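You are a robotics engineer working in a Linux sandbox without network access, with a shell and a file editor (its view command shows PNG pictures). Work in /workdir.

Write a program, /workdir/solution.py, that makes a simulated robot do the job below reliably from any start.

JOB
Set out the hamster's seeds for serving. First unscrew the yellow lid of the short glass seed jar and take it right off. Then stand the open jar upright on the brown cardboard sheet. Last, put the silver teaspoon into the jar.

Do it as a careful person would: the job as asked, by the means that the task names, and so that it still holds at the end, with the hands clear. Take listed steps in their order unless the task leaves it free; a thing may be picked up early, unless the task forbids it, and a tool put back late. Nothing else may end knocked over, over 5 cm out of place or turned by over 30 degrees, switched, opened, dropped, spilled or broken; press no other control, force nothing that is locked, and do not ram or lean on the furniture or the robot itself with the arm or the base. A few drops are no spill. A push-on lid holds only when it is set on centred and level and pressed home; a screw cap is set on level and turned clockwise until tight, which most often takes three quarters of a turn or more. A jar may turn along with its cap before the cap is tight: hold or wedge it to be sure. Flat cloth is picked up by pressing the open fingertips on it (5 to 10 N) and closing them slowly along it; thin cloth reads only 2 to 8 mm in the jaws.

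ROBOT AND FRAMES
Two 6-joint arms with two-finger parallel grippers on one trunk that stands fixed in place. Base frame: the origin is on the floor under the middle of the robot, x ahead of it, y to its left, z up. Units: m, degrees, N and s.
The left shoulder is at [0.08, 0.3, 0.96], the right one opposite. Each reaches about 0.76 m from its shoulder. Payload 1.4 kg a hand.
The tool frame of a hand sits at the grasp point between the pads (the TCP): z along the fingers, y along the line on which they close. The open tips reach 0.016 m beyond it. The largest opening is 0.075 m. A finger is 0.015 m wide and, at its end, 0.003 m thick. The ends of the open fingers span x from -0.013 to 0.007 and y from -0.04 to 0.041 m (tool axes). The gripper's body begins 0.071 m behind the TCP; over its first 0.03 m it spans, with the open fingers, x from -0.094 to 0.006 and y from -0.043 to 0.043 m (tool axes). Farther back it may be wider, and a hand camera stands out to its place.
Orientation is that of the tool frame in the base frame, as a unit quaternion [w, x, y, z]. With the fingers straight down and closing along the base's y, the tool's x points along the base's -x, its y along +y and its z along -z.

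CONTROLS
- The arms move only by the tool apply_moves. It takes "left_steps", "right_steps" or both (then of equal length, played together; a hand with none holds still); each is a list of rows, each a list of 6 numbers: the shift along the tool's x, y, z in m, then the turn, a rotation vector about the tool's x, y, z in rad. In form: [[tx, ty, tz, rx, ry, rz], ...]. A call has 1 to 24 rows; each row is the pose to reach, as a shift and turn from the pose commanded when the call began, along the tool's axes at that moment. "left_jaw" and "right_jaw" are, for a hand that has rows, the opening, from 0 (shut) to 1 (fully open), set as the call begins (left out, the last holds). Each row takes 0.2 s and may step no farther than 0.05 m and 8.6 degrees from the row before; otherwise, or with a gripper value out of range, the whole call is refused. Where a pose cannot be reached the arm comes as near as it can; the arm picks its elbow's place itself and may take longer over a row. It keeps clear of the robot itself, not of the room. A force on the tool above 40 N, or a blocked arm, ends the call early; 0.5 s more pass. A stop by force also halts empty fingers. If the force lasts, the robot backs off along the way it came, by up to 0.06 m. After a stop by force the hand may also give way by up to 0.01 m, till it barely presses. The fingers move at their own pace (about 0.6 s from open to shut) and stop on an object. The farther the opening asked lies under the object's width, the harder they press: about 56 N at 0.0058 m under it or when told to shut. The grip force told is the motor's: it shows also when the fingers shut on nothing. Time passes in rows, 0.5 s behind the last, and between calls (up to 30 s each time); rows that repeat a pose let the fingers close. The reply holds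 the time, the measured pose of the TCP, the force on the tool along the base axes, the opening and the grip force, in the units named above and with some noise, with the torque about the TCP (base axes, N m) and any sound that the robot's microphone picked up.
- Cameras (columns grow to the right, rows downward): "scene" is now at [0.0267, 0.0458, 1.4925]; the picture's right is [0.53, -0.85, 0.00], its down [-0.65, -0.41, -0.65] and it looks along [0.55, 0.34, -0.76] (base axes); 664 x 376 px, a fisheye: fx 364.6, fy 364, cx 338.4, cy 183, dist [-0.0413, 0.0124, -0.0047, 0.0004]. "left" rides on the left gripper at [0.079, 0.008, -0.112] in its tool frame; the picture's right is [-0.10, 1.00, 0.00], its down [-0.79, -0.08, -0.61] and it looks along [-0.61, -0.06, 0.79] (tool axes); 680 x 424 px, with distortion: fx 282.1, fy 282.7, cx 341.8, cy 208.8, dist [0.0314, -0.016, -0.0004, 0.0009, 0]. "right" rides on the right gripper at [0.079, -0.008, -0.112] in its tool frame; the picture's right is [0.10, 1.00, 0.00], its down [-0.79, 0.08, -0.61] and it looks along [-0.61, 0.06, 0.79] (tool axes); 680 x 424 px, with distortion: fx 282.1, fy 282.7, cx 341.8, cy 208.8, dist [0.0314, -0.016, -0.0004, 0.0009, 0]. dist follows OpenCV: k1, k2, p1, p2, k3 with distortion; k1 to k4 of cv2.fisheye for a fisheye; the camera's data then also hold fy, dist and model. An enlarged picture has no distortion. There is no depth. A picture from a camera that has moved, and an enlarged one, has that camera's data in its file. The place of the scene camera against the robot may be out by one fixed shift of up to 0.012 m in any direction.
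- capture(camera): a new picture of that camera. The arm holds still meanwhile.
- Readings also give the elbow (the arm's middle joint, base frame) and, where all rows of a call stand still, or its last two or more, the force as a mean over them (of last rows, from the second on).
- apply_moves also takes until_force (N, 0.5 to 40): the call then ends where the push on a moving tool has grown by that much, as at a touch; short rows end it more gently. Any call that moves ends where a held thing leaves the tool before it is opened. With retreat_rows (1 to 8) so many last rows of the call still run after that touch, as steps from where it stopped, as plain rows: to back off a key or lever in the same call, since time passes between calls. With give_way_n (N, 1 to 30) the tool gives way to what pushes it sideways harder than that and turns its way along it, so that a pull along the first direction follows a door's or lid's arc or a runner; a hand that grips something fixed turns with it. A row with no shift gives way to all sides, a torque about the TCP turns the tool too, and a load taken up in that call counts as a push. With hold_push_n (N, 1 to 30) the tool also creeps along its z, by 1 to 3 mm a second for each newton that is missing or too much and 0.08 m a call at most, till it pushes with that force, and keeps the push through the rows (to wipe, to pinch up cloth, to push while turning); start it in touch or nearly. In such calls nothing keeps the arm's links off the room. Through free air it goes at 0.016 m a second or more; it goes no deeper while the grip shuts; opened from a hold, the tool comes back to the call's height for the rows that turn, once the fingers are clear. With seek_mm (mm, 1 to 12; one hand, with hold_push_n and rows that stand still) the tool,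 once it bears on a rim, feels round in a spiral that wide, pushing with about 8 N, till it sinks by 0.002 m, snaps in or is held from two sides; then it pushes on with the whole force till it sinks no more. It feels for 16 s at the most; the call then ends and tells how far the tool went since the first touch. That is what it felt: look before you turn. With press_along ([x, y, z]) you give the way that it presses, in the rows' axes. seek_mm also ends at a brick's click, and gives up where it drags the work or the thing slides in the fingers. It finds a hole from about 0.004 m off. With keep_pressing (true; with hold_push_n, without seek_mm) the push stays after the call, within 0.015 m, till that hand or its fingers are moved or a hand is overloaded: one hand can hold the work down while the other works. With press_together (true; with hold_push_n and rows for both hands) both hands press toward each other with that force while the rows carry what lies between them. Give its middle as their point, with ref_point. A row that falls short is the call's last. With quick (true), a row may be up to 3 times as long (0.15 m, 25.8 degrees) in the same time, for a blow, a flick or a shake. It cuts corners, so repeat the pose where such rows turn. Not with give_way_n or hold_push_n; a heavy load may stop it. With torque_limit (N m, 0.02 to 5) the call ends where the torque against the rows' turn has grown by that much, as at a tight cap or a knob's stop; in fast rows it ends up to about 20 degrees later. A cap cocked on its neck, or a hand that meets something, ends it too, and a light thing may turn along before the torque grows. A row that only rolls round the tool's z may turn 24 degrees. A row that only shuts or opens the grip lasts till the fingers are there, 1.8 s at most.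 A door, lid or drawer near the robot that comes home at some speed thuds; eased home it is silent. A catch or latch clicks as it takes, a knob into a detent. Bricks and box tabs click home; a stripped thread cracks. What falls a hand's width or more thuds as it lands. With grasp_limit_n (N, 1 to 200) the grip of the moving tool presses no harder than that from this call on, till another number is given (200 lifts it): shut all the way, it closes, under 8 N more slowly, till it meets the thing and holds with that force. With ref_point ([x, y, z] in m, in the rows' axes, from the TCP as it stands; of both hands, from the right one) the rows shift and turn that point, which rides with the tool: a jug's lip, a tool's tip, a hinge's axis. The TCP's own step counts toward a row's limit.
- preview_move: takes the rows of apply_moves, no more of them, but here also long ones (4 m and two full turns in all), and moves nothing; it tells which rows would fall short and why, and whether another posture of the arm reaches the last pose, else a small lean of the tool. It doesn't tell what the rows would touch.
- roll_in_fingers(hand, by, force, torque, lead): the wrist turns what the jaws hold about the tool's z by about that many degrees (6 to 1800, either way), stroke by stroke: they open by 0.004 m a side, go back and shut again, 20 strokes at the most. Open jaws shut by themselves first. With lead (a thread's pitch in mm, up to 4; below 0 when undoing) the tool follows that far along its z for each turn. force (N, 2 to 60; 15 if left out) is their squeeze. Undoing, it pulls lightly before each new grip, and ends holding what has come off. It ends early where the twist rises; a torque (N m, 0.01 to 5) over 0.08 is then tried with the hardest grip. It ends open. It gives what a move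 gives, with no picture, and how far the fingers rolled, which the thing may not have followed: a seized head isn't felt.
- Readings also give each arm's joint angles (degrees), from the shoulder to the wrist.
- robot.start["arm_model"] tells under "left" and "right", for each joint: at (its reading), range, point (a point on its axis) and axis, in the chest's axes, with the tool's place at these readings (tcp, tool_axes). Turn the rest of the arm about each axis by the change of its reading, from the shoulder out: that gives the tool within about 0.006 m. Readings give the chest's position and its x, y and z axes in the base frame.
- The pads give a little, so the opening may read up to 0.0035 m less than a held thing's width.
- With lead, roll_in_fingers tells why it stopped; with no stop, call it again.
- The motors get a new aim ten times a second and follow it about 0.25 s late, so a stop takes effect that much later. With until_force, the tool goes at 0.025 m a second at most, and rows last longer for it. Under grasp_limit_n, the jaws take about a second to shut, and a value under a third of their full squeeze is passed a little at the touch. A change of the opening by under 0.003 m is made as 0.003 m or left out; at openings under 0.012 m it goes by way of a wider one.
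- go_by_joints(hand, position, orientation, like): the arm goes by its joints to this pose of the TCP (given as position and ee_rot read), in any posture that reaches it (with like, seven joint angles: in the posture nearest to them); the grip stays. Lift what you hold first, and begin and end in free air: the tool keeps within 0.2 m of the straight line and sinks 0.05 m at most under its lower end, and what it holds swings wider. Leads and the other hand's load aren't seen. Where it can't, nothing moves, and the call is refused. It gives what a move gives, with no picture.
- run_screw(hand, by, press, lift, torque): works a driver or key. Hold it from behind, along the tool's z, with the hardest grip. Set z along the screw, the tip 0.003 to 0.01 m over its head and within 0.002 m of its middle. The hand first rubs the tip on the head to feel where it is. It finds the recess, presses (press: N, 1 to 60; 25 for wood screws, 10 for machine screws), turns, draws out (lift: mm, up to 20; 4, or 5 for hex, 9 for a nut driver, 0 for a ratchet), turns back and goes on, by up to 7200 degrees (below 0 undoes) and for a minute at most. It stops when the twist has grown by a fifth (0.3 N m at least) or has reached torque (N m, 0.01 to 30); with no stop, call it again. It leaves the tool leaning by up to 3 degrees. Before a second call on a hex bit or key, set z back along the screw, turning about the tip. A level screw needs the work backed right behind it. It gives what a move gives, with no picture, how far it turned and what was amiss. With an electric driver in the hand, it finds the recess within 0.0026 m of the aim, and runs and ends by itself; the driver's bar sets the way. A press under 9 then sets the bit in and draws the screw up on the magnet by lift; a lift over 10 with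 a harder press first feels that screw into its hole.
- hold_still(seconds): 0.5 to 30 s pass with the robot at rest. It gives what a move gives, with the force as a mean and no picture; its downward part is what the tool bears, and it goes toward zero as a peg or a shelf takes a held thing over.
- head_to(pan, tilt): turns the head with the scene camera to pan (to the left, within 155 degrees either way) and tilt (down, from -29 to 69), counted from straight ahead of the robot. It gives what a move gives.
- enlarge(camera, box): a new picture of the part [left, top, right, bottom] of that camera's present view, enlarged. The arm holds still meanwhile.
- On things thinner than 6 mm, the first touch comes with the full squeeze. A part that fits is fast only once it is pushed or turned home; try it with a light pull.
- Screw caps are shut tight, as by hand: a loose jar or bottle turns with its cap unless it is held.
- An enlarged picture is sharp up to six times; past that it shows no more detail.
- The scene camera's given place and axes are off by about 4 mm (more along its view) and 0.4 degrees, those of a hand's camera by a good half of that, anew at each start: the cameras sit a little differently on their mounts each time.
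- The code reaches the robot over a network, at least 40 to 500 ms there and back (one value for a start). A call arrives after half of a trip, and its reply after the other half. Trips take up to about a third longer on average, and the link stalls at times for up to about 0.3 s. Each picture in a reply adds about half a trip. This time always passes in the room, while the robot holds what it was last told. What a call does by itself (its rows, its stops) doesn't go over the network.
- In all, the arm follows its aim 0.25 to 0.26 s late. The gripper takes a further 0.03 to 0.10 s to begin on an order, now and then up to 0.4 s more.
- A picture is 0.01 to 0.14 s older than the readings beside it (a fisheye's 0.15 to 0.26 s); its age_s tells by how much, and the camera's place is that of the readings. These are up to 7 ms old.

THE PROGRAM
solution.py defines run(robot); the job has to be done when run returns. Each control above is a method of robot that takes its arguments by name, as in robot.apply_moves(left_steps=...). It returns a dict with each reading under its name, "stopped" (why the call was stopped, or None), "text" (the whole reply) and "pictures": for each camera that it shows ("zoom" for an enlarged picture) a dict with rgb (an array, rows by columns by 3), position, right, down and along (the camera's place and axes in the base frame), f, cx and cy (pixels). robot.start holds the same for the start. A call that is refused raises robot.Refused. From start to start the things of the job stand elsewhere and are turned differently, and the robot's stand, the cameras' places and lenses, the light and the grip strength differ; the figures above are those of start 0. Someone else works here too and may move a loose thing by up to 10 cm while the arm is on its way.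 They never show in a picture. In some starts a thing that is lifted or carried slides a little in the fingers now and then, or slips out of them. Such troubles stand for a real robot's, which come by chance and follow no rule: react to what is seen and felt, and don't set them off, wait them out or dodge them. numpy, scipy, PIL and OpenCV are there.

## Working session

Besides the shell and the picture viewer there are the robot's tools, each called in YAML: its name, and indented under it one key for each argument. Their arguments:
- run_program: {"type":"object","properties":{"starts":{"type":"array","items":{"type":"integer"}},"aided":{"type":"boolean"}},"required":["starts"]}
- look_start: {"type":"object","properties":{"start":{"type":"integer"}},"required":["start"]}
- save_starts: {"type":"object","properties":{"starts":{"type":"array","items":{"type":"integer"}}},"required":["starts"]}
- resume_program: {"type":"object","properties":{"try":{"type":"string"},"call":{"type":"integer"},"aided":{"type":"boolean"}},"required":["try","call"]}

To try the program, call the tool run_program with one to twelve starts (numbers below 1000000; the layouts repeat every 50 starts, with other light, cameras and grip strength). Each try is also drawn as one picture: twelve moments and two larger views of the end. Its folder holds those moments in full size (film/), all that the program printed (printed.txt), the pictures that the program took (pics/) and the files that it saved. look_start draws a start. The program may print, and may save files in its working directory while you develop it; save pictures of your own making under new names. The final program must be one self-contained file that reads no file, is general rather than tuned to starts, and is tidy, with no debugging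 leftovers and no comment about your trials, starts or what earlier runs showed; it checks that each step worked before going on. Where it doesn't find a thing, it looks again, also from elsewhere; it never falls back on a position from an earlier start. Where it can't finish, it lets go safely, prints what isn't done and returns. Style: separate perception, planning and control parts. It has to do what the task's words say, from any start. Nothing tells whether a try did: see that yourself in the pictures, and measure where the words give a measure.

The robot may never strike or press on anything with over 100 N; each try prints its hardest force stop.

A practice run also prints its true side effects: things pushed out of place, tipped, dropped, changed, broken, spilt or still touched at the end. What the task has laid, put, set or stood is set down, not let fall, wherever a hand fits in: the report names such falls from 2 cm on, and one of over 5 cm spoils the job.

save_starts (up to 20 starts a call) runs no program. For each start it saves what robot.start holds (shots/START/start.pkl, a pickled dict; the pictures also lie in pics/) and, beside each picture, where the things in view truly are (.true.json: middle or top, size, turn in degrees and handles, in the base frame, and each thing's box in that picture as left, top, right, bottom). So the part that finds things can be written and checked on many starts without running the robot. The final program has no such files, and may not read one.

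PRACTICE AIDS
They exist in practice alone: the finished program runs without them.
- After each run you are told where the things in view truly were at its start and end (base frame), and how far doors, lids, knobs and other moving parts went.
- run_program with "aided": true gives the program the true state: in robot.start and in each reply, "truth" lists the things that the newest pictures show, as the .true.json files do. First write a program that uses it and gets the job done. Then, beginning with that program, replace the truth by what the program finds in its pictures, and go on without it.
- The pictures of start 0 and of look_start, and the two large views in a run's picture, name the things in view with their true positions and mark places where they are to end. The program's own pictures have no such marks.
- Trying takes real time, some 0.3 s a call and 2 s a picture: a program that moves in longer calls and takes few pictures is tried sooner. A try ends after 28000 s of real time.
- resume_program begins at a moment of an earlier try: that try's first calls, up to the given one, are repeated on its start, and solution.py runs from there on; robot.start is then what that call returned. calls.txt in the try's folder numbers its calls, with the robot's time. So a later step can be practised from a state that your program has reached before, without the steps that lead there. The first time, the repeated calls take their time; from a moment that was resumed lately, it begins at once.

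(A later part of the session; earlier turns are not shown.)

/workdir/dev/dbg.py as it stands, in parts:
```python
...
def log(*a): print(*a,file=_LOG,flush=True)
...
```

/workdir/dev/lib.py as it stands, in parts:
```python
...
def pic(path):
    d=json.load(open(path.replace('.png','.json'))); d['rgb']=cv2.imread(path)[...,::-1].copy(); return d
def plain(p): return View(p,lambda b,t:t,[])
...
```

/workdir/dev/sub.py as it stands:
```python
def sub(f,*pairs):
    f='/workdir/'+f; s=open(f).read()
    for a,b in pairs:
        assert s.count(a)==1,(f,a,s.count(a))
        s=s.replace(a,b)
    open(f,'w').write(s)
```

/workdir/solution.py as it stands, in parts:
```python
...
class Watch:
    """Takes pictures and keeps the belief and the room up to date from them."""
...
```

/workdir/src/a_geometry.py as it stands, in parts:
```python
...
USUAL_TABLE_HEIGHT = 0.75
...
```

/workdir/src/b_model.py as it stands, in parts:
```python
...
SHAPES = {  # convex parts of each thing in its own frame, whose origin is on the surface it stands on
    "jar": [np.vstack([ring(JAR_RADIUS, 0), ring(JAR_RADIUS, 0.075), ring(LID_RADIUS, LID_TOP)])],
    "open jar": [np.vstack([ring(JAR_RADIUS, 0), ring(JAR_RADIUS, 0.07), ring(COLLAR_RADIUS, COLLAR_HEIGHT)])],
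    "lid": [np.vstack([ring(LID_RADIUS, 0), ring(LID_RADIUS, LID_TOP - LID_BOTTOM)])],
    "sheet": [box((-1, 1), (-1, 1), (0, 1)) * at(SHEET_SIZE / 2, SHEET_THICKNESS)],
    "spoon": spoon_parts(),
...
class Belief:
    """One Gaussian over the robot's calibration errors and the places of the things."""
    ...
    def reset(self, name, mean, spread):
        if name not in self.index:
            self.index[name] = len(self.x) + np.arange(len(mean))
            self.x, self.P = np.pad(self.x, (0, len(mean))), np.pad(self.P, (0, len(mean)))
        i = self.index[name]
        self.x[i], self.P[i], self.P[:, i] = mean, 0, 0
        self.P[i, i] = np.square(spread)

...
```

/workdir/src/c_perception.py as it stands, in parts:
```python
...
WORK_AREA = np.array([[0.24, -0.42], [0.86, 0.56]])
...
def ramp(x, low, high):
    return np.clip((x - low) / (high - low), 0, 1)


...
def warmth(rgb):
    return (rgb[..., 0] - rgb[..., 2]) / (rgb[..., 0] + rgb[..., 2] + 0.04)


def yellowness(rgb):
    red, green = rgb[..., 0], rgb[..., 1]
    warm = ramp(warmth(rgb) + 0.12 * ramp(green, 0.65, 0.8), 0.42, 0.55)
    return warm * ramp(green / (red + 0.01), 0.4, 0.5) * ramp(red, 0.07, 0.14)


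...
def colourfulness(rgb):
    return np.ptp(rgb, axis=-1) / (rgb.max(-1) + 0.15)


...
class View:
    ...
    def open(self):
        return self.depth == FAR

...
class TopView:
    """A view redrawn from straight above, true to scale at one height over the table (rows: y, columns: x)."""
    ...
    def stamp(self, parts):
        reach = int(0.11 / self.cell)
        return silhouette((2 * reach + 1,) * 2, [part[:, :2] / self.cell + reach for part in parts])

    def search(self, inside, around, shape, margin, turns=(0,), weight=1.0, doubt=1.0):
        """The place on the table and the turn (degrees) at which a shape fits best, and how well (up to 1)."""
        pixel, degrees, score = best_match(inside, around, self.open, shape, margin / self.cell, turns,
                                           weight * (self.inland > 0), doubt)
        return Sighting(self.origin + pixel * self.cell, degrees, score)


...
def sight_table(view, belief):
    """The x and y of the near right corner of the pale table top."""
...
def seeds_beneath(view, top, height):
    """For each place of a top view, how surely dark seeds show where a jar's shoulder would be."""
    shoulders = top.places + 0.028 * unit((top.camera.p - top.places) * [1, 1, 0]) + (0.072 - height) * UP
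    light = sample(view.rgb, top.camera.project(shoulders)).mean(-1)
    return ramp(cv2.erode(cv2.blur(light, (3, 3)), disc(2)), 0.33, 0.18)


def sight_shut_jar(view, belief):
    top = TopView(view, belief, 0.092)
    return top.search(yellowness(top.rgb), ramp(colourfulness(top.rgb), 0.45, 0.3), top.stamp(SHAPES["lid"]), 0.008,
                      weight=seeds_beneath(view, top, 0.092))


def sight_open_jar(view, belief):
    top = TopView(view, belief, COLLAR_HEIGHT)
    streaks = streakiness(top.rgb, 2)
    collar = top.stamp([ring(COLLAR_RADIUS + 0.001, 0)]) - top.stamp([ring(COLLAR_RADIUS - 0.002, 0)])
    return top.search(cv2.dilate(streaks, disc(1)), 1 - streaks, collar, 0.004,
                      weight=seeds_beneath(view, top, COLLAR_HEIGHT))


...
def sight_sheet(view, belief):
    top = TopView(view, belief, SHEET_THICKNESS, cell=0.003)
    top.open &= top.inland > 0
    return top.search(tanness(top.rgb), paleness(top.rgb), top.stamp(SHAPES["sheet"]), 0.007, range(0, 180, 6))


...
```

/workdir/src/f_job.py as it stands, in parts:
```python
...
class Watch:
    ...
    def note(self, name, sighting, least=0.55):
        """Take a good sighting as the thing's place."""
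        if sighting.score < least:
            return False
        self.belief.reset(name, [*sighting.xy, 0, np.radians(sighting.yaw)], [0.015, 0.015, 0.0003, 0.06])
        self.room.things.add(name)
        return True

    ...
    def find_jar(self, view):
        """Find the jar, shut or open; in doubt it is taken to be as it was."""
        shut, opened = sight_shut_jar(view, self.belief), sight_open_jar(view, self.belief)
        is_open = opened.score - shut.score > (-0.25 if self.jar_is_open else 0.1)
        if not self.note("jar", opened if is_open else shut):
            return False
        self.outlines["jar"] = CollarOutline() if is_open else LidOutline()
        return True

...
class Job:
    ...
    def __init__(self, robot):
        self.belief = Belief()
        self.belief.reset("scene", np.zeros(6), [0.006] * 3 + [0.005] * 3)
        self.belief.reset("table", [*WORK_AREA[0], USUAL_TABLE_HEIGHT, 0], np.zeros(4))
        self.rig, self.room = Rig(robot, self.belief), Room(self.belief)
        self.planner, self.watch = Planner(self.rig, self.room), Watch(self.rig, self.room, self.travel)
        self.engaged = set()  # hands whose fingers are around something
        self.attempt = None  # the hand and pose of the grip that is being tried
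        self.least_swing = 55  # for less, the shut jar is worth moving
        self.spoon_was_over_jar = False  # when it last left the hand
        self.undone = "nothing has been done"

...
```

```bash
cd /workdir; cat src/b_model.py; cat dev/dbg.py; cat dev/lib.py | head -80
```

```text
# ======================================================================= shapes

def box(xs, ys, zs):
    return np.array(list(itertools.product(xs, ys, zs)))


def hand_parts(opening):
    """Convex parts of a gripper, as corner points in its tool frame."""
    parts = [box((-0.094, 0.004), (-0.047, 0.047), (-0.1, -0.068))]
    for side in (-1, 1):
        sections = [box((top, 0.006), side * (opening / 2 + np.array([0, thick])), [z]) for z, top, thick in
                    ((0.016, -0.011, 0.003), (-0.042, -0.054, 0.02), (-0.062, -0.094, 0.027), (-0.072, -0.094, 0.027))]
        parts += [np.vstack(sections[:2]), np.vstack(sections[1:])]
    return parts


@functools.lru_cache(64)
def hand_balls(opening):
    """Balls (x, y, z, radius) in the tool frame that cover a gripper, its camera and its wrist."""
    balls = [(0.079, 0, -0.112, 0.02), (0.04, 0, -0.122, 0.012), (-0.044, 0, -0.115, 0.036),
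             (-0.044, 0, -0.167, 0.04)]
    balls += [(x, y, -0.082, 0.014) for x in (-0.082, -0.044, -0.005) for y in (-0.034, 0, 0.034)]
    for side in (-1, 1):
        for z, xs, thick in ((0.012, (-0.008, 0.003), 0.004), (-0.012, (-0.025, 0.002), 0.009),
                             (-0.036, (-0.046, -0.022, 0.002), 0.016), (-0.05, (-0.066, 0.002), 0.021),
                             (-0.065, (-0.09, -0.068, -0.044, -0.02, 0.002), 0.025)):
            balls += [(x, side * (opening / 2 + y), z, 0.004) for x in xs for y in {0.003, thick - 0.001}]
    return np.array(balls)


def arm_balls(kinematics, q):
    """Balls (x, y, z, radius) in the base frame that cover an arm's links."""
    points = kinematics.chain(q)[1]
    centres = np.vstack([np.linspace(points[1], points[2], 8), np.linspace(points[2], points[3], 8)])
    radii = np.r_[np.linspace(0.04, 0.055, 8), np.linspace(0.055, 0.045, 8)]
    return np.vstack([np.c_[centres, radii], [*points[4], 0.04]])


def spoon_parts():
    sections = [box([along], (-half, half), (z - 0.001, z + 0.001)) for along, half, z in SPOON_PROFILE]
    return ([np.vstack(pair) for pair in zip(sections[:5], sections[1:6])]
            + [np.vstack([*sections[5:], box((0.036, 0.056), (0.0,), (0.002,))])])


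SHAPES = {  # convex parts of each thing in its own frame, whose origin is on the surface it stands on
    "jar": [np.vstack([ring(JAR_RADIUS, 0), ring(JAR_RADIUS, 0.075), ring(LID_RADIUS, LID_TOP)])],
    "open jar": [np.vstack([ring(JAR_RADIUS, 0), ring(JAR_RADIUS, 0.07), ring(COLLAR_RADIUS, COLLAR_HEIGHT)])],
    "lid": [np.vstack([ring(LID_RADIUS, 0), ring(LID_RADIUS, LID_TOP - LID_BOTTOM)])],
    "sheet": [box((-1, 1), (-1, 1), (0, 1)) * at(SHEET_SIZE / 2, SHEET_THICKNESS)],
    "spoon": spoon_parts(),
}
SPOON_BALLS = np.array([(along, 0, z, half) for along, half, z in SPOON_PROFILE])


def beyond_sheet(sheet, point):
    """How far a point lies outside the border of a sheet with this pose (below zero: inside)."""
    outside = np.abs(within(sheet, point)[:2]) - SHEET_SIZE / 2
    return np.linalg.norm(np.maximum(outside, 0)) + min(outside.max(), 0)


# ======================================================================= estimation

class Belief:
    """One Gaussian over the robot's calibration errors and the places of the things."""

    def __init__(self):
        self.x, self.P, self.index = np.zeros(0), np.zeros((0, 0)), {}

    def __getitem__(self, name):
        return self.x[self.index[name]]

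    def having(self, x):
        other = Belief()
        other.x, other.P, other.index = x, self.P, self.index
        return other

    def pose(self, name):
        """Where a thing stands. The table's entry is the x, y and z of its near right corner and its turn;
        the entry of a thing on it is x, y, the height over the table and its turn."""
        x, y, z, yaw = self[name]
        return Pose(np.array([x, y, z + (name != "table") * self["table"][2]]), turn(yaw * UP))

    def reset(self, name, mean, spread):
        if name not in self.index:
            self.index[name] = len(self.x) + np.arange(len(mean))
            self.x, self.P = np.pad(self.x, (0, len(mean))), np.pad(self.P, (0, len(mean)))
        i = self.index[name]
        self.x[i], self.P[i], self.P[:, i] = mean, 0, 0
        self.P[i, i] = np.square(spread)

    def loosen(self, name, spread, keep=1.0):
        """Let an entry drift: it keeps that share of its value and gains that much spread."""
        i = self.index[name]
        self.x[i] *= keep
        self.P[i] *= keep
        self.P[:, i] *= keep
        self.P[i, i] += np.square(spread)

    def slopes(self, function, names):
        """The value of function(belief) and its derivatives by the named entries."""
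        value = function(self)
        slopes = np.zeros((len(value), len(self.x)))
        for i in np.concatenate([self.index[name] for name in set(names)]):
            x = self.x.copy()
            x[i] += 1e-5
            slopes[:, i] = (function(self.having(x)) - value) / 1e-5
        return value, slopes

    def solved(self, slopes, misfit, noise):
        """Mean and covariance after measuring slopes @ (x - mean) = misfit."""
        gain = np.linalg.solve(slopes @ self.P @ slopes.T + noise, slopes @ self.P).T
        P = self.P - gain @ slopes @ self.P
        return self.x + gain @ misfit, (P + P.T) / 2

    def require(self, function, names, spread):
        """Take in that function(belief) is zero, give or take spread."""
        value, slopes = self.slopes(function, names)
        self.x, self.P = self.solved(slopes, -value, np.diag(np.square(spread) * np.ones(len(value))))


class ArmModel:
    """Relates an arm's readings to where its tool truly is: joint offsets, sag and a local rest."""

    OFFSET_SPREAD = np.radians([0.8, 0.8, 0.8, 2.5, 2.0, 1.5])
    SAG = np.radians([0.0, 0.08, 0.08, 0.6, 0.6, 0.6])
    MOUNT_SPREAD = np.array([0.0012] * 3 + [0.0025] * 3)
    REST_SPREAD = np.array([0.0015] * 3 + [0.005] * 3)

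    def __init__(self, name, kinematics, belief):
        self.kinematics = kinematics
        self.names = self.offsets, self.sag, self.rest, self.mount = [
            f"{name} {part}" for part in ("offsets", "sag", "rest", "mount")]
        belief.reset(self.offsets, np.zeros(6), self.OFFSET_SPREAD)
        belief.reset(self.sag, np.ones(6), np.full(6, 0.5))
        belief.reset(self.rest, np.zeros(6), self.REST_SPREAD)
        belief.reset(self.mount, np.zeros(6), self.MOUNT_SPREAD)

    def joint_errors(self, belief, torques):
        return np.degrees(belief[self.offsets] + belief[self.sag] * self.SAG * torques)

    def corrector(self, q, read):
        """A function from a belief to the true pose of the tool for these readings."""
        torques, ideal = self.kinematics.weight_torques(q), self.kinematics.forward(q)

        def true_pose(belief):
            bent = self.kinematics.forward(q + self.joint_errors(belief, torques))
            return nudged(Pose(read.p + bent.p - ideal.p, bent.R @ ideal.R.T @ read.R), belief[self.rest])
        return true_pose

    def joints_for(self, belief, pose):
        """The joint readings at which the tool truly has this pose, and their slack to the limits."""
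        q, slack = self.kinematics.inverse(nudged(pose, -belief[self.rest]))
        q = q - self.joint_errors(belief, self.kinematics.weight_torques(q))
        low, high = self.kinematics.limits.T
        return q, min(slack, (q - low).min(), (high - q).min())

    def sweep(self, a, b):
        """Postures from a (left out) to b, close enough together for one row each."""
        poses = [self.kinematics.forward(q) for q in np.linspace(a, b, 7)]
        distance, angle = 6 * np.max([gap(*pair) for pair in zip(poses, poses[1:])], axis=0)
        return list(np.linspace(a, b, int(max(distance / 0.028, angle / 5, np.abs(b - a).max() / 6)) + 2)[1:])

    def travelled(self, belief, degrees):
        keep = np.exp(-degrees / 60)
        belief.loosen(self.rest, self.REST_SPREAD * np.sqrt(1 - keep ** 2), keep)

# ---- development hooks
import time as _time, traceback as _tb
np.set_printoptions(precision=4, suppress=True, linewidth=200)
_LOG=open('log.txt','w'); _N=[0]; _T={}; _J=[None]
_KEY={'jar':'seed jar','lid':'seed jar lid','sheet':'cardboard offcut','spoon':'teaspoon'}
_WATCH=['jar','lid']
def log(*a): print(*a,file=_LOG,flush=True)
def mm(v): return '['+' '.join(f'{x*1000:.0f}' for x in v)+']'
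def draw(view,b,outs,tag=''):
    im=np.clip(view.rgb*220,0,255).astype(np.uint8); cam=view.camera(b)
    e=cv2.morphologyEx((view.open<.5).astype(np.uint8),cv2.MORPH_GRADIENT,np.ones((2,2),np.uint8))>0; im[e]=(0,160,0)
    for o in outs:
        for u in o.trace(b,cam)[1]: cv2.circle(im,tuple(int(round(v)) for v in np.clip(u,-9,2000)),1,(255,0,0),-1)
    cv2.imwrite(f'v{_N[0]:03d}_{tag}.jpg',im[...,::-1])
_call=Rig.call
_STD=('time_s','left_','right_','chest','head pan')
def _logged(self,name,**k):
    _N[0]+=1
    r=_call(self,name,**k)
    for t in r.get('truth',[]): _T[t['name']]=t
    h='left' if ('left_steps' in k or k.get('hand')=='left') else 'right'
    o={a:(len(v) if a.endswith('steps') else v) for a,v in k.items()}
    if 'left_position' in r:
        extra=[l[:150] for l in r['text'].split('\n') if not l.startswith(_STD) and 'joints allow' not in l and 'stops so far' not in l]
        tr=' '.join(f"{n}{mm(t['centre'])}y{t['yaw']:.0f}t{t['tilt']}" for n in _WATCH for t in r.get('truth',[]) if t['name']==_KEY[n] and 'yaw' in t)
        o=' '.join(f"{a.replace('_steps','').replace('grasp_limit_n','gl').replace('left','L').replace('right','R')}={v if not isinstance(v,float) else round(v,2)}" for a,v in o.items())
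        P=self.pose(h)
        log(f" #{_N[0]} {r['time_s']:.0f}s{name.replace('apply_moves','')} {o} p{mm(P.p)} d{mm(P.p-self.reading(h).p)} h{heading_of(np.cross(P.R[:,1],UP)):.0f} F{np.round(r[h+'_contact_force']).astype(int).tolist()} T{r[h+'_torque'][2]} w{r[h+'_grip_width']*1000:.1f}".replace(', ',' '),tr,r['stopped'] or '',extra or '')
    return r
Rig.call=_logged
def _err(b,name):
    t=_T.get(_KEY[name])
    return f"{name}{mm(b[name][:2])}"+(f" err{mm(b[name][:2]-t['centre'][:2])}" if t else '')
_look=Watch.look
def _look2(self,view):
    outs=[o for name,o in self.outlines.items() if name in self.room.things]+self.edges
    g,s,sh=fit_outlines(self.belief,view,outs)
    r=_look(self,view)
    draw(view,self.belief,outs,view.names[0].split()[0])
    log(f"look#{_N[0]} {view.names[0].split()[0]} s{s:.1f}",' '.join(f'{o.name}{v:.2f}' for o,v in sh.items()),_err(self.belief,'jar') if 'jar' in self.belief.index else '',(f"lean{np.degrees(np.linalg.norm(self.belief['lean'])):.0f}" if self.belief['lean'].any() else ''),'' if all(r.values()) else r)
    return r
Watch.look=_look2
_note=Watch.note
def _note2(self,name,s,*a):
    t=_T.get(_KEY.get(name))
    log(f"note {name} {mm(s.xy)} y{s.yaw:.0f} score {s.score:.2f}",f"err{mm(s.xy-t['centre'][:2])} y{t['yaw']:.0f}" if t and 'yaw' in t else '')
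    return _note(self,name,s,*a)
Watch.note=_note2
_ms=Watch.measure_spoon
def _ms2(self,view,reach,least):
    P=lambda: {h:self.rig.pose(h).p for h in HANDS}; a=P(); s0=self.belief['spoon'].copy()
    r=_ms(self,view,reach,least); c=P(); h=view.names[0].split()[0]
    im=np.clip(view.rgb*220,0,255).astype(np.uint8)
    for part in SHAPES['spoon']:
        for u in view.camera(self.belief).project(placed(self.belief.pose('spoon'),part)): cv2.circle(im,tuple(int(round(v)) for v in np.clip(u,-9,2000)),1,(255,0,0),-1)
    cv2.imwrite(f'v{_N[0]:03d}_{h}.jpg',im[...,::-1])
    log(f"spoon#{_N[0]} {h} score {r:.2f}",_err(self.belief,'spoon'),f"y{np.degrees(self.belief['spoon'][3]):.0f} moved{mm(self.belief['spoon'][:2]-s0[:2])}",f"hand{mm(c[h]-a[h])}" if h in a else '')
    return r
Watch.measure_spoon=_ms2
def _trace(cls,name,watch=None,result=False):
    f=getattr(cls,name)
    def g(*a,**k):
        if watch: _WATCH[:]=watch
        if not result: log('==',name,*[tuple(np.round(x,3) if isinstance(x,float) else x for x in v) for v in a[1:] if isinstance(v,(Grip,Pinch))])
        try: r=f(*a,**k)
        except Trouble as e: log('!!',name,e); raise
        if result: log('->',name,r)
        return r
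    setattr(cls,name,g)
for _n,_w in(('withdraw',None),('approach',None),('move_jar',['jar']),('open_jar',['jar','lid']),('unscrew',None),('lay_down',None),('take_spoon',['spoon']),('move_spoon',None),('insert_spoon',None),('aim_spoon',['jar','spoon']),('release',None)):
    _trace(Job,_n,_w)
_trace(Watch,'survey'); _trace(Watch,'glance',result=True); _trace(Rig,'lower',result=True)
_op=Planner.opening
def _op2(self,foot):
    r=_op(self,foot); log('   plan at',mm(foot[:2]),'inland',mm(within(self.belief.pose('table'),foot)[:2]),r and (r.hold.heading,r.lid_grip.pitch,int(r.first),int(r.last))); return r
Planner.opening=_op2
def _res(name):
    f=globals()[name]
    def g(*a,**k):
        r=f(*a,**k); log('->',name,r); return r
    globals()[name]=g
for _n in('sight_spoon_aloft','handle_over_jar','slide_of_jar'): _res(_n)
import json as _json
_SL=open('settle.txt','w'); _IN=[None]
_play=Rig.play
def _play2(self,hand,postures,**k):
    q0=self.joints(hand); l0=self.lead[hand].copy()
    try: return _play(self,hand,postures,**k)
    finally: print(_json.dumps(dict(h=hand,n=len(postures),s=_IN[0],q0=q0.tolist(),goal=postures[-1].tolist(),qs=np.round(postures,3).tolist(),q1=self.joints(hand).tolist(),l0=l0.tolist(),l1=self.lead[hand].tolist(),load=hand in self.loads)),file=_SL,flush=True)
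Rig.play=_play2
_settle=Rig.settle
def _settle2(self,hand,goal,near=0.0015):
    _IN[0]=_N[0]; n=_N[0]
    try: _settle(self,hand,goal,near)
    finally: _IN[0]=None
    if _N[0]>n: log(f'settled {_N[0]-n} near{near} {mm(self.pose(hand).p-goal.p)} a{gap(self.pose(hand),goal)[1]:.1f}')
Rig.settle=_settle2
Job.ROUNDS=16
_run=run
def run(robot):
    for t in robot.start.get('truth',[]): _T[t['name']]=t
    try: _run(robot)
    except Exception: log(_tb.format_exc()); raise
import glob, pickle, json, sys
for f in sorted(glob.glob('/workdir/src/[a-f]_*.py')): exec(compile(open(f).read(),f,'exec'))
np.set_printoptions(precision=4, suppress=True, linewidth=200)
def pic(path):
    d=json.load(open(path.replace('.png','.json'))); d['rgb']=cv2.imread(path)[...,::-1].copy(); return d
def plain(p): return View(p,lambda b,t:t,[])
def hit(cam,u,z):
    d=cam.R@np.r_[(np.array(u)-cam.lens.centre)/cam.lens.focal,1]; return cam.p+d*(z-cam.p[2])/d[2]
```

```bash
cd /workdir; cat runs/032_start157/log.txt | cut -c1-220 | head -40; ls runs/032_start157/pics; ls runs | wc -l; grep -h -m1 "^note jar" runs/*/log.txt | awk '{print $7}' | sort -n | head -20 | tr '\n' ' '; cat runs/032_start157/pics/007_zoom.json
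```

```text
== withdraw
 #1 2s L=9 p[270 421 949] d[-2 -1 -3] h0 F[4 1 2] T0.03 w75.0 jar[398 -63 799]y118t0 lid[398 -63 844]y118t0  
 #2 5s R=8 p[269 -398 950] d[-2 1 -3] h0 F[3 0 1] T-0.06 w75.0 jar[398 -63 799]y118t0 lid[398 -63 844]y118t0  
== survey
 #3 6shead_to pan=5 tilt=57 p[267 -397 951] d[-2 1 -3] h-0 F[3 0 1] T-0.02 w75.0 jar[398 -63 799]y118t0 lid[398 -63 844]y118t0  
note jar [402 -70] y0 score 0.51 err[4 -7] y118
note jar [404 -70] y0 score 0.55 err[6 -7] y118
note jar [350 476] y0 score 0.20 err[-48 539] y118
 #9 12s L=14 p[395 138 983] d[-2 1 -6] h-0 F[-4 1 -2] T-0.05 w75.0 jar[398 -63 799]y118t0 lid[398 -63 844]y118t0  
Traceback (most recent call last):
  File "solution.py", line 2074, in run
    try: _run(robot)
         ~~~~^^^^^^^
  File "solution.py", line 1971, in run
    Job(robot).run()
    ~~~~~~~~~~~~~~^^
  File "solution.py", line 1640, in run
    step = self.next_step(self.watch.survey())
                          ~~~~~~~~~~~~~~~~~^^
  File "solution.py", line 2037, in g
    try: r=f(*a,**k)
           ~^^^^^^^^
  File "solution.py", line 1593, in survey
    if not any(map(find, self.views(main))):
           ~~~^^^^^^^^^^^^^^^^^^^^^^^^^^^^^
  File "solution.py", line 1484, in views
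    self.look(view)
    ~~~~~~~~~^^^^^^
  File "solution.py", line 2009, in _look2
    g,s,sh=fit_outlines(self.belief,view,outs)
           ~~~~~~~~~~~~^^^^^^^^^^^^^^^^^^^^^^^
  File "solution.py", line 819, in fit_outlines
    slopes = guess.slopes(outward, [*view.names, "table", "lean", *(o.name for o in outlines)])[1]
             ~~~~~~~~~~~~^^^^^^^^^^^^^^^^^^^^^^^^^^^^^^^^^^^^^^^^^^^^^^^^^^^^^^^^^^^^^^^^^^^^^^
  File "solution.py", line 317, in slopes
    for i in np.concatenate([self.index[name] for name in set(names)]):
                             ~~~~~~~~~~^^^^^^
KeyError: 'lean'

000_left.json
000_left.png
000_right.json
000_right.png
000_scene.json
000_scene.png
005_scene.json
005_scene.png
006_scene.json
006_scene.png
007_zoom.json
007_zoom.png
008_zoom.json
008_zoom.png
009_zoom.json
009_zoom.png
012_left.json
012_left.png
148
0.51 0.74 0.78 0.78 0.80 0.81 0.83 0.83 0.84 0.84 0.85 0.85 0.86 0.86 0.86 0.87 0.87 0.87 0.88 0.88 {"position": [0.0309, 0.0067, 1.482], "right": [0.087, -0.9962, 0.0], "down": [-0.8354, -0.073, -0.5448], "along": [0.5427, 0.0474, -0.8386], "f": 702.7, "cx": 357.1, "cy": 335.8, "age_s": 0.211}
```

```bash
cd /workdir; cat src/e_control.py; ls dev
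```

```text
# ======================================================================= control

LEAST_WIDTH = {"jar": 0.049, "lid": 0.04, "spoon": 0.0011}  # with the jaws closer than this, the thing is not in them
FRICTION_BAND = np.array([0.15, 0.55, 0.5, 0.3, 0.3, 0.25])  # degrees by which a moving joint trails its aim


class Stopped(Trouble):
    """A move ended early."""


class Rig:
    """The robot with its latest readings, moved and looked through in true (believed) coordinates."""

    def __init__(self, robot, belief):
        self.robot, self.belief, self.state = robot, belief, robot.start
        chest = np.array(robot.start["chest position"])
        self.arms = {hand: ArmModel(hand, Kinematics(robot.start["arm_model"][hand], chest), belief)
                     for hand in HANDS}
        self.lead = {hand: np.zeros(6) for hand in HANDS}
        self.loads = {}
        self.scene_place = np.array(robot.start["pictures"]["scene"]["position"])

    def call(self, name, **arguments):
        before = {hand: self.joints(hand) for hand in HANDS}
        try:
            reply = getattr(self.robot, name)(**arguments)
        except self.robot.Refused as refusal:
            raise Trouble(f"{name} was refused: {refusal}") from refusal
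        if "left_position" in reply:
            self.state = reply
            for hand in HANDS:
                self.arms[hand].travelled(self.belief, np.abs(self.joints(hand) - before[hand]).max())
        return reply

    # ---- readings

    def joints(self, hand):
        return np.array(self.state[f"{hand}_joint angles"])[self.arms[hand].kinematics.real]

    def reading(self, hand):
        w, x, y, z = self.state[f"{hand}_ee_rot"]
        return Pose(np.array(self.state[f"{hand}_position"]), Rotation.from_quat([x, y, z, w]).as_matrix())

    def true_pose(self, hand):
        """The tool's true pose as a function of the belief."""
        return self.arms[hand].corrector(self.joints(hand), self.reading(hand))

    def pose(self, hand):
        return self.true_pose(hand)(self.belief)

    def opening(self, hand):
        return self.state[f"{hand}_grip_width"]

    # ---- pictures

    def hand_view(self, hand):
        picture = self.call("capture", camera=hand)["pictures"][hand]
        arm, read, true_pose = self.arms[hand], self.reading(hand), self.true_pose(hand)

        def correct(belief, told):
            return chained(true_pose(belief), nudged(relative(read, told), belief[arm.mount]))
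        return self.past_robot(View(picture, correct, arm.names), own=hand)

    def scene_view(self, box=None):
        if box is None:
            picture = self.call("capture", camera="scene")["pictures"]["scene"]
        else:
            picture = self.call("enlarge", camera="scene", box=box)["pictures"]["zoom"]
        self.scene_place = np.array(picture["position"])
        return self.past_robot(View(picture, lambda belief, told: nudged(told, belief["scene"]), ["scene"]))

    def past_robot(self, view, own=None):
        parts, balls = [], []
        for hand in HANDS:
            pose, opening, load = self.pose(hand), self.opening(hand), self.loads.get(hand)
            parts += [placed(pose, part) for part in hand_parts(opening)]
            if load and load.name != "spoon":
                parts += [placed(chained(pose, load.pose), part) for part in SHAPES[load.name]]
            if hand != own:
                balls.extend(placed(pose, hand_balls(opening)[:4]))
                balls.extend(arm_balls(self.arms[hand].kinematics, self.joints(hand)))
        return view.behind(self.belief, parts, balls)

    # ---- moves

    def play(self, hand, postures, **options):
        """Move through joint postures, leading each joint by its friction."""
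        kinematics, start = self.arms[hand].kinematics, self.joints(hand)
        lead, aims = self.lead[hand], []
        for q, previous in zip(postures, [start, *postures]):
            lead = np.clip(lead + 5 * (q - previous), -FRICTION_BAND, FRICTION_BAND)
            aims.append(q + lead - self.lead[hand])
        poses = [kinematics.forward(q) for q in aims + aims[-1:]]
        origin, stopped = kinematics.forward(start), None
        while poses and not stopped:
            chunk, poses = poses[:24], poses[24:]
            rows = [np.r_[step.p, turn_vector(step.R)].tolist() for step in (relative(origin, pose) for pose in chunk)]
            reply = self.call("apply_moves", **{f"{hand}_steps": rows}, **options)
            stopped, origin = reply["stopped"], chunk[-1]
        lag = np.zeros(6) if stopped else self.lead[hand] + aims[-1] - self.joints(hand)
        self.lead[hand] = np.clip(lag, -FRICTION_BAND, FRICTION_BAND)
        self.check_load(hand)
        if stopped:
            raise Stopped(f"the {hand} arm was stopped: {stopped}")

    def check_load(self, hand):
        load = self.loads.get(hand)
        if load and self.opening(hand) < LEAST_WIDTH[load.name]:
            del self.loads[hand]
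            raise Trouble(f"the {load.name} slipped out of the {hand} hand")

    def slide(self, hand, *goals, step=0.02, **options):
        """Move the tool along straight lines through the goals."""
        corners = [self.pose(hand), *goals]
        solved = [self.arms[hand].joints_for(self.belief, pose)
                  for a, b in zip(corners, corners[1:]) for pose in straight(a, b, step)]
        if min(slack for _, slack in solved) < -6:
            raise Trouble(f"the {hand} hand cannot reach its goal")
        self.play(hand, [q for q, _ in solved], **options)

    def settle(self, hand, goal, near=0.0015):
        """Go to a goal close by, and take out what friction and load leave between the tool and it."""
        for attempt in range(6):
            distance, angle = gap(self.pose(hand), goal)
            if distance < near + 0.0006 * attempt and angle < 1.5 + 0.3 * attempt:
                return
            self.slide(hand, goal, step=0.008)

    def lower(self, hand, goal, beyond=0.014):
        """Bring the tool down to about the goal in small steps, till something bears it. Tells whether it did."""
        stalls = 0
        for _ in range(16):
            height = self.pose(hand).p[2]
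            if height < goal.p[2] - beyond:
                break
            aim = max(height - 0.012, goal.p[2] + 0.004) if height > goal.p[2] + 0.01 else height - 0.004
            try:
                self.slide(hand, Pose(at(goal.p, aim), goal.R), step=0.004)
            except Stopped:
                return True
            stalls = stalls + 1 if height - self.pose(hand).p[2] < 0.0013 else 0
            if stalls >= 2:
                return True
        return False

    def tip_height(self, hand):
        """The height of the fingertips over the table as a function of the belief."""
        tool, tips = self.true_pose(hand), box((-0.011, 0.006), (0,), (0.016,))
        return lambda belief: placed(tool(belief), tips)[:, 2:].min(0) - belief["table"][2]

    def take_touch(self, hand):
        """Take in that the fingertips rest on the table."""
        self.belief.require(self.tip_height(hand), ["table", *self.arms[hand].names], 0.002)

    def set_jaw(self, hand, opening, force=200.0):
        """Move the jaws, again if a stop by force halts them. Returns the opening."""
        order = {f"{hand}_steps": [[0.0] * 6] * 2, f"{hand}_jaw": float(opening / JAW_SPAN), "grasp_limit_n": force}
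        for _ in range(3):
            if not self.call("apply_moves", **order)["stopped"]:
                break
        return self.opening(hand)

    def grasp(self, hand, name, widths, force=200.0):
        """Shut the jaws, and check that they stop on something of the right width."""
        if not widths[0] < self.set_jaw(hand, 0.0, force) < widths[1]:
            raise Trouble(f"the {hand} hand missed the {name}")
base.py
build.sh
dbg.py
e1.py
e2.py
e3.py
e4.py
e5.py
e6.py
force.py
gt.py
lay.py
lib.py
pinchexp.py
plantest.py
randtest.py
routetest.py
sub.py
sum.py
```

```bash
cd /workdir; cat > dev/jarscore.py <<'EOF'
exec(open('/workdir/dev/lib.py').read())
import os,re
rows=[]
for d in sorted(glob.glob('/workdir/runs/0[123]*_start*')):
    sc=sorted(glob.glob(d+'/pics/00[1-9]_scene.png')); zs=sorted(glob.glob(d+'/pics/00[1-9]_zoom.png'))
    if not sc or not zs or not os.path.exists(d+'/log.txt'): continue
    m=re.search(r'jar\[(\d+) (-?\d+) 79\d\]',open(d+'/log.txt').read(600))
    if not m: continue
    true=np.array([int(m[1]),int(m[2])])/1000
    b=Belief(); b.reset('table',[*WORK_AREA[0],USUAL_TABLE_HEIGHT,0],np.zeros(4))
    c=sight_table(plain(pic(sc[0])),b); b.reset('table',[*c,USUAL_TABLE_HEIGHT,0],np.zeros(4))
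    v=plain(pic(zs[0]))
    s=sight_shut_jar(v,b); o=sight_open_jar(v,b)
    top=TopView(v,b,0.092); dist=np.linalg.norm(top.places[...,:2]-s.xy,axis=-1)
    far=np.linalg.norm(top.places[...,:2]-true,axis=-1)>0.04
    ins=dist<0.024; ar=(dist>0.036)&(dist<0.044)
    w=seeds_beneath(v,top,0.092)
    f=top.search(yellowness(top.rgb), ramp(colourfulness(top.rgb), 0.45, 0.3), top.stamp(SHAPES["lid"]), 0.008, weight=w*far)
    rgb=top.rgb[ins]
    rows.append((s.score,os.path.basename(d),np.round((s.xy-true)*1000),o.score,f.score,yellowness(rgb).mean(),ramp(colourfulness(top.rgb[ar]),.45,.3).mean(),w[dist<0.003].mean(),np.percentile(warmth(rgb),[10,50,90]),np.median(rgb,0)))
rows.sort(key=lambda r:r[0])
print(len(rows))
for r in rows[:22]: print(f'{r[0]:.2f} {r[1]} {r[2]} open{r[3]:.2f} false{r[4]:.2f} yel{r[5]:.2f} ar{r[6]:.2f} w{r[7]:.2f} warm{np.round(r[8],2)} rgb{np.round(r[9],2)}')
print('false',np.round(sorted([r[4] for r in rows])[-8:],2))
print('open',np.round(sorted([r[3]-r[0] for r in rows])[-8:],2))
EOF
time python3 dev/jarscore.py
```

```text
133
0.51 032_start157 [ 4. -7.] open0.25 false0.15 yel0.41 ar1.00 w1.00 warm[0.31 0.36 0.38] rgb[1.03 0.88 0.47]
0.74 029_start107 [-4. 13.] open0.31 false0.15 yel0.73 ar1.00 w1.00 warm[0.36 0.4  0.43] rgb[1.04 0.86 0.44]
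0.78 024_start51 [5. 6.] open0.19 false0.15 yel0.76 ar0.98 w1.00 warm[0.36 0.41 0.47] rgb[1.   0.94 0.41]
0.78 016_start18 [0. 5.] open0.28 false0.18 yel1.00 ar0.88 w1.00 warm[0.57 0.64 0.66] rgb[1.04 0.8  0.21]
0.80 031_start125 [-12.  -1.] open0.32 false0.17 yel0.93 ar0.95 w1.00 warm[0.4  0.44 0.47] rgb[1.04 0.84 0.39]
0.81 018_start57 [  6. -13.] open0.32 false0.15 yel0.79 ar0.99 w1.00 warm[0.36 0.41 0.45] rgb[1.02 0.86 0.41]
0.83 030_start113 [-1.  4.] open0.29 false0.15 yel1.00 ar0.89 w1.00 warm[0.56 0.62 0.65] rgb[1.   0.77 0.22]
0.83 029_start111 [-7. 11.] open0.30 false0.17 yel0.96 ar0.95 w1.00 warm[0.42 0.46 0.48] rgb[1.02 0.84 0.37]
0.84 020_start68 [-6. -3.] open0.31 false0.15 yel1.00 ar0.91 w1.00 warm[0.59 0.65 0.67] rgb[1.03 0.79 0.2 ]
0.84 030_start118 [-8. -5.] open0.33 false0.17 yel1.00 ar0.93 w1.00 warm[0.57 0.63 0.65] rgb[1.04 0.8  0.22]
0.85 024_start75 [10.  3.] open0.30 false0.15 yel0.98 ar0.94 w1.00 warm[0.46 0.5  0.53] rgb[1.05 0.82 0.33]
0.85 014_start7 [-4. -5.] open0.29 false0.15 yel0.87 ar1.00 w1.00 warm[0.38 0.43 0.46] rgb[1.05 0.85 0.41]
0.86 015_start16 [11. 10.] open0.27 false0.15 yel1.00 ar0.90 w1.00 warm[0.54 0.58 0.6 ] rgb[1.01 0.81 0.25]
0.86 017_start25 [14. -5.] open0.20 false0.16 yel0.97 ar0.96 w1.00 warm[0.44 0.48 0.51] rgb[1.04 0.82 0.35]
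0.86 018_start25 [14. -5.] open0.22 false0.15 yel0.97 ar0.95 w1.00 warm[0.44 0.48 0.51] rgb[1.04 0.82 0.35]
0.87 028_start103 [-8.  2.] open0.21 false0.20 yel1.00 ar0.90 w1.00 warm[0.53 0.59 0.61] rgb[1.   0.81 0.24]
0.87 023_start72 [2. 4.] open0.28 false0.15 yel0.98 ar0.95 w1.00 warm[0.45 0.5  0.53] rgb[1.01 0.82 0.32]
0.87 024_start103 [-8.  2.] open0.24 false0.19 yel1.00 ar0.90 w1.00 warm[0.56 0.62 0.64] rgb[1.   0.81 0.22]
0.88 014_start11 [  1. -11.] open0.29 false0.15 yel0.97 ar0.94 w1.00 warm[0.44 0.49 0.52] rgb[1.   0.83 0.32]
0.88 015_start9 [2. 6.] open0.27 false0.15 yel1.00 ar0.92 w1.00 warm[0.53 0.59 0.61] rgb[1.02 0.81 0.25]
0.88 032_start159 [-2.  2.] open0.27 false0.15 yel0.99 ar0.94 w1.00 warm[0.5  0.56 0.58] rgb[1.01 0.82 0.27]
0.88 014_start9 [2. 6.] open0.27 false0.15 yel1.00 ar0.92 w1.00 warm[0.53 0.59 0.61] rgb[1.02 0.81 0.25]
false [0.25 0.25 0.3  0.3  0.31 0.31 0.31 0.32]
open [-0.54 -0.53 -0.52 -0.5  -0.49 -0.48 -0.42 -0.26]
real	0m38.970s
user	0m38.354s
sys	0m1.746s
```

```bash
cd /workdir; cat > dev/sheetcol.py <<'EOF'
exec(open('/workdir/dev/lib.py').read())
import os,re
rows=[]
for d in sorted(glob.glob('/workdir/runs/0[123]*_start*')):
    sc=sorted(glob.glob(d+'/pics/00[1-9]_scene.png')); zs=sorted(glob.glob(d+'/pics/00[1-9]_zoom.png'))
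    if not sc or not zs or not os.path.exists(d+'/log.txt'): continue
    b=Belief(); b.reset('table',[*WORK_AREA[0],USUAL_TABLE_HEIGHT,0],np.zeros(4))
    c=sight_table(plain(pic(sc[0])),b); b.reset('table',[*c,USUAL_TABLE_HEIGHT,0],np.zeros(4))
    v=plain(pic(zs[0]))
    s=sight_sheet(v,b)
    top=TopView(v,b,0.003); dist=np.linalg.norm(top.places[...,:2]-s.xy,axis=-1)
    rgb=top.rgb[dist<0.03]
    m=np.median(rgb,0)
    rows.append((warmth(m)+0.12*ramp(m[1],.65,.8),os.path.basename(d),s.score,warmth(m),m))
rows.sort(key=lambda r:-r[0])
for r in rows[:10]+rows[-4:]: print(f'{r[0]:.2f} {r[1]} score{r[2]:.2f} warm{r[3]:.2f} rgb{np.round(r[4],2)}')
rows.sort(key=lambda r:-r[4][0])
for r in rows[:8]: print(f'{r[0]:.2f} {r[1]} score{r[2]:.2f} warm{r[3]:.2f} rgb{np.round(r[4],2)}')
rows.sort(key=lambda r:r[2])
for r in rows[:5]: print(f'{r[0]:.2f} {r[1]} score{r[2]:.2f} warm{r[3]:.2f} rgb{np.round(r[4],2)}')
EOF
time python3 dev/sheetcol.py
```

```text
0.46 029_start108 score0.94 warm0.38 rgb[0.96 0.75 0.42]
0.42 024_start51 score0.96 warm0.39 rgb[0.89 0.69 0.38]
0.41 029_start109 score0.94 warm0.41 rgb[0.71 0.55 0.29]
0.41 028_start50 score0.79 warm0.40 rgb[0.86 0.66 0.35]
0.40 024_start50 score0.96 warm0.40 rgb[0.84 0.64 0.35]
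0.40 013_start4 score0.94 warm0.40 rgb[0.76 0.59 0.32]
0.40 017_start29 score0.85 warm0.40 rgb[0.76 0.59 0.32]
0.39 032_start155 score0.94 warm0.39 rgb[0.75 0.59 0.32]
0.39 032_start153 score0.96 warm0.39 rgb[0.71 0.54 0.3 ]
0.39 030_start114 score0.94 warm0.39 rgb[0.74 0.57 0.31]
0.35 031_start170 score0.76 warm0.35 rgb[0.74 0.59 0.35]
0.34 032_start158 score0.93 warm0.34 rgb[0.79 0.63 0.38]
0.34 014_start12 score0.93 warm0.34 rgb[0.75 0.61 0.36]
0.32 024_start76 score0.93 warm0.32 rgb[0.8  0.64 0.41]
0.46 029_start108 score0.94 warm0.38 rgb[0.96 0.75 0.42]
0.42 024_start51 score0.96 warm0.39 rgb[0.89 0.69 0.38]
0.41 028_start50 score0.79 warm0.40 rgb[0.86 0.66 0.35]
0.40 024_start50 score0.96 warm0.40 rgb[0.84 0.64 0.35]
0.38 031_start150 score0.94 warm0.38 rgb[0.82 0.62 0.35]
0.39 014_start11 score0.87 warm0.39 rgb[0.81 0.6  0.34]
0.32 024_start76 score0.93 warm0.32 rgb[0.8  0.64 0.41]
0.37 017_start26 score0.94 warm0.37 rgb[0.8  0.63 0.36]
0.35 031_start170 score0.76 warm0.35 rgb[0.74 0.59 0.35]
0.38 016_start20 score0.77 warm0.38 rgb[0.72 0.56 0.32]
0.38 017_start20 score0.77 warm0.38 rgb[0.72 0.56 0.32]
0.41 028_start50 score0.79 warm0.40 rgb[0.86 0.66 0.35]
0.37 018_start70 score0.79 warm0.37 rgb[0.74 0.58 0.33]
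real	0m41.479s
user	0m41.472s
sys	0m0.470s
```

```bash
cd /workdir; cp -r src bak/src_032; python3 - <<'EOF'
exec(open('dev/sub.py').read())
sub('src/c_perception.py',("""def yellowness(rgb):
    red, green = rgb[..., 0], rgb[..., 1]
    warm = ramp(warmth(rgb) + 0.12 * ramp(green, 0.65, 0.8), 0.42, 0.55)
""","""def yellowness(rgb):
    \"\"\"Warmer than cardboard, or about as warm but much brighter, as the lid is where it glares.\"\"\"
    red, green = rgb[..., 0], rgb[..., 1]
    warm = ramp(warmth(rgb) + 0.24 * ramp(green, 0.66, 0.9), 0.42, 0.55)
"""))
sub('src/f_job.py',("""        self.belief.reset("table", [*WORK_AREA[0], USUAL_TABLE_HEIGHT, 0], np.zeros(4))
""","""        self.belief.reset("table", [*WORK_AREA[0], USUAL_TABLE_HEIGHT, 0], np.zeros(4))
        self.belief.reset("lean", np.zeros(2), np.zeros(2))
"""),("""        if not self.note("jar", opened if is_open else shut):""","""        if not self.note("jar", opened if is_open else shut, 0.48):"""))
EOF
python3 dev/jarscore.py | cut -c1-120 | sed -n '1,8p;24,30p'; grep -h "^note jar" runs/0[23]*/log.txt | awk '{print $7}' | sort -n | head -20 | tr '\n' ' '
```

```text
133
0.78 016_start18 [0. 5.] open0.28 false0.18 yel1.00 ar0.88 w1.00 warm[0.57 0.64 0.66] rgb[1.04 0.8  0.21]
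0.83 030_start113 [-1.  4.] open0.29 false0.15 yel1.00 ar0.89 w1.00 warm[0.56 0.62 0.65] rgb[1.   0.77 0.22]
0.84 020_start68 [-6. -3.] open0.31 false0.15 yel1.00 ar0.91 w1.00 warm[0.59 0.65 0.67] rgb[1.03 0.79 0.2 ]
0.84 030_start118 [-8. -5.] open0.33 false0.17 yel1.00 ar0.93 w1.00 warm[0.57 0.63 0.65] rgb[1.04 0.8  0.22]
0.86 015_start16 [11. 10.] open0.27 false0.15 yel1.00 ar0.90 w1.00 warm[0.54 0.58 0.6 ] rgb[1.01 0.81 0.25]
0.86 024_start75 [10.  3.] open0.30 false0.15 yel1.00 ar0.94 w1.00 warm[0.46 0.5  0.53] rgb[1.05 0.82 0.33]
0.87 031_start125 [-12.  -1.] open0.32 false0.22 yel1.00 ar0.95 w1.00 warm[0.4  0.44 0.47] rgb[1.04 0.84 0.39]
false [0.25 0.25 0.3  0.3  0.31 0.31 0.31 0.32]
open [-0.56 -0.56 -0.56 -0.55 -0.54 -0.53 -0.52 -0.5 ]
0.20 0.51 0.55 0.71 0.74 0.76 0.78 0.80 0.82 0.82 0.83 0.83 0.83 0.84 0.84 0.84 0.84 0.84 0.85 0.85 
```

```bash
cd /workdir; cat dev/build.sh; cat > dev/blind.py <<'EOF'

_SURV=[0]
_sv=Watch.survey
def _sv2(self):
    _SURV[0]+=1
    return _sv(self)
Watch.survey=_sv2
def _blind(name,when):
    f=getattr(Watch,name)
    def g(self,view):
        if when(self) and view.names==['scene']:
            log('blind',name); return False
        return f(self,view)
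    setattr(Watch,name,g)
_blind('find_jar',lambda s:_SURV[0]<=2)
_blind('find_sheet',lambda s:_SURV[0]==1)
_blind('find_spoon',lambda s:s.jar_is_open and _SURV[0]>2 and s.bare_jar is None)
EOF
sh dev/build.sh; cat dev/blind.py >> solution.py; python3 -c "import ast;ast.parse(open('solution.py').read())"
```

```text
cd /workdir; cat src/[a-f]_*.py > solution.py; if [ "$1" != final ]; then cat dev/dbg.py >> solution.py; fi; python3 -m py_compile solution.py
```

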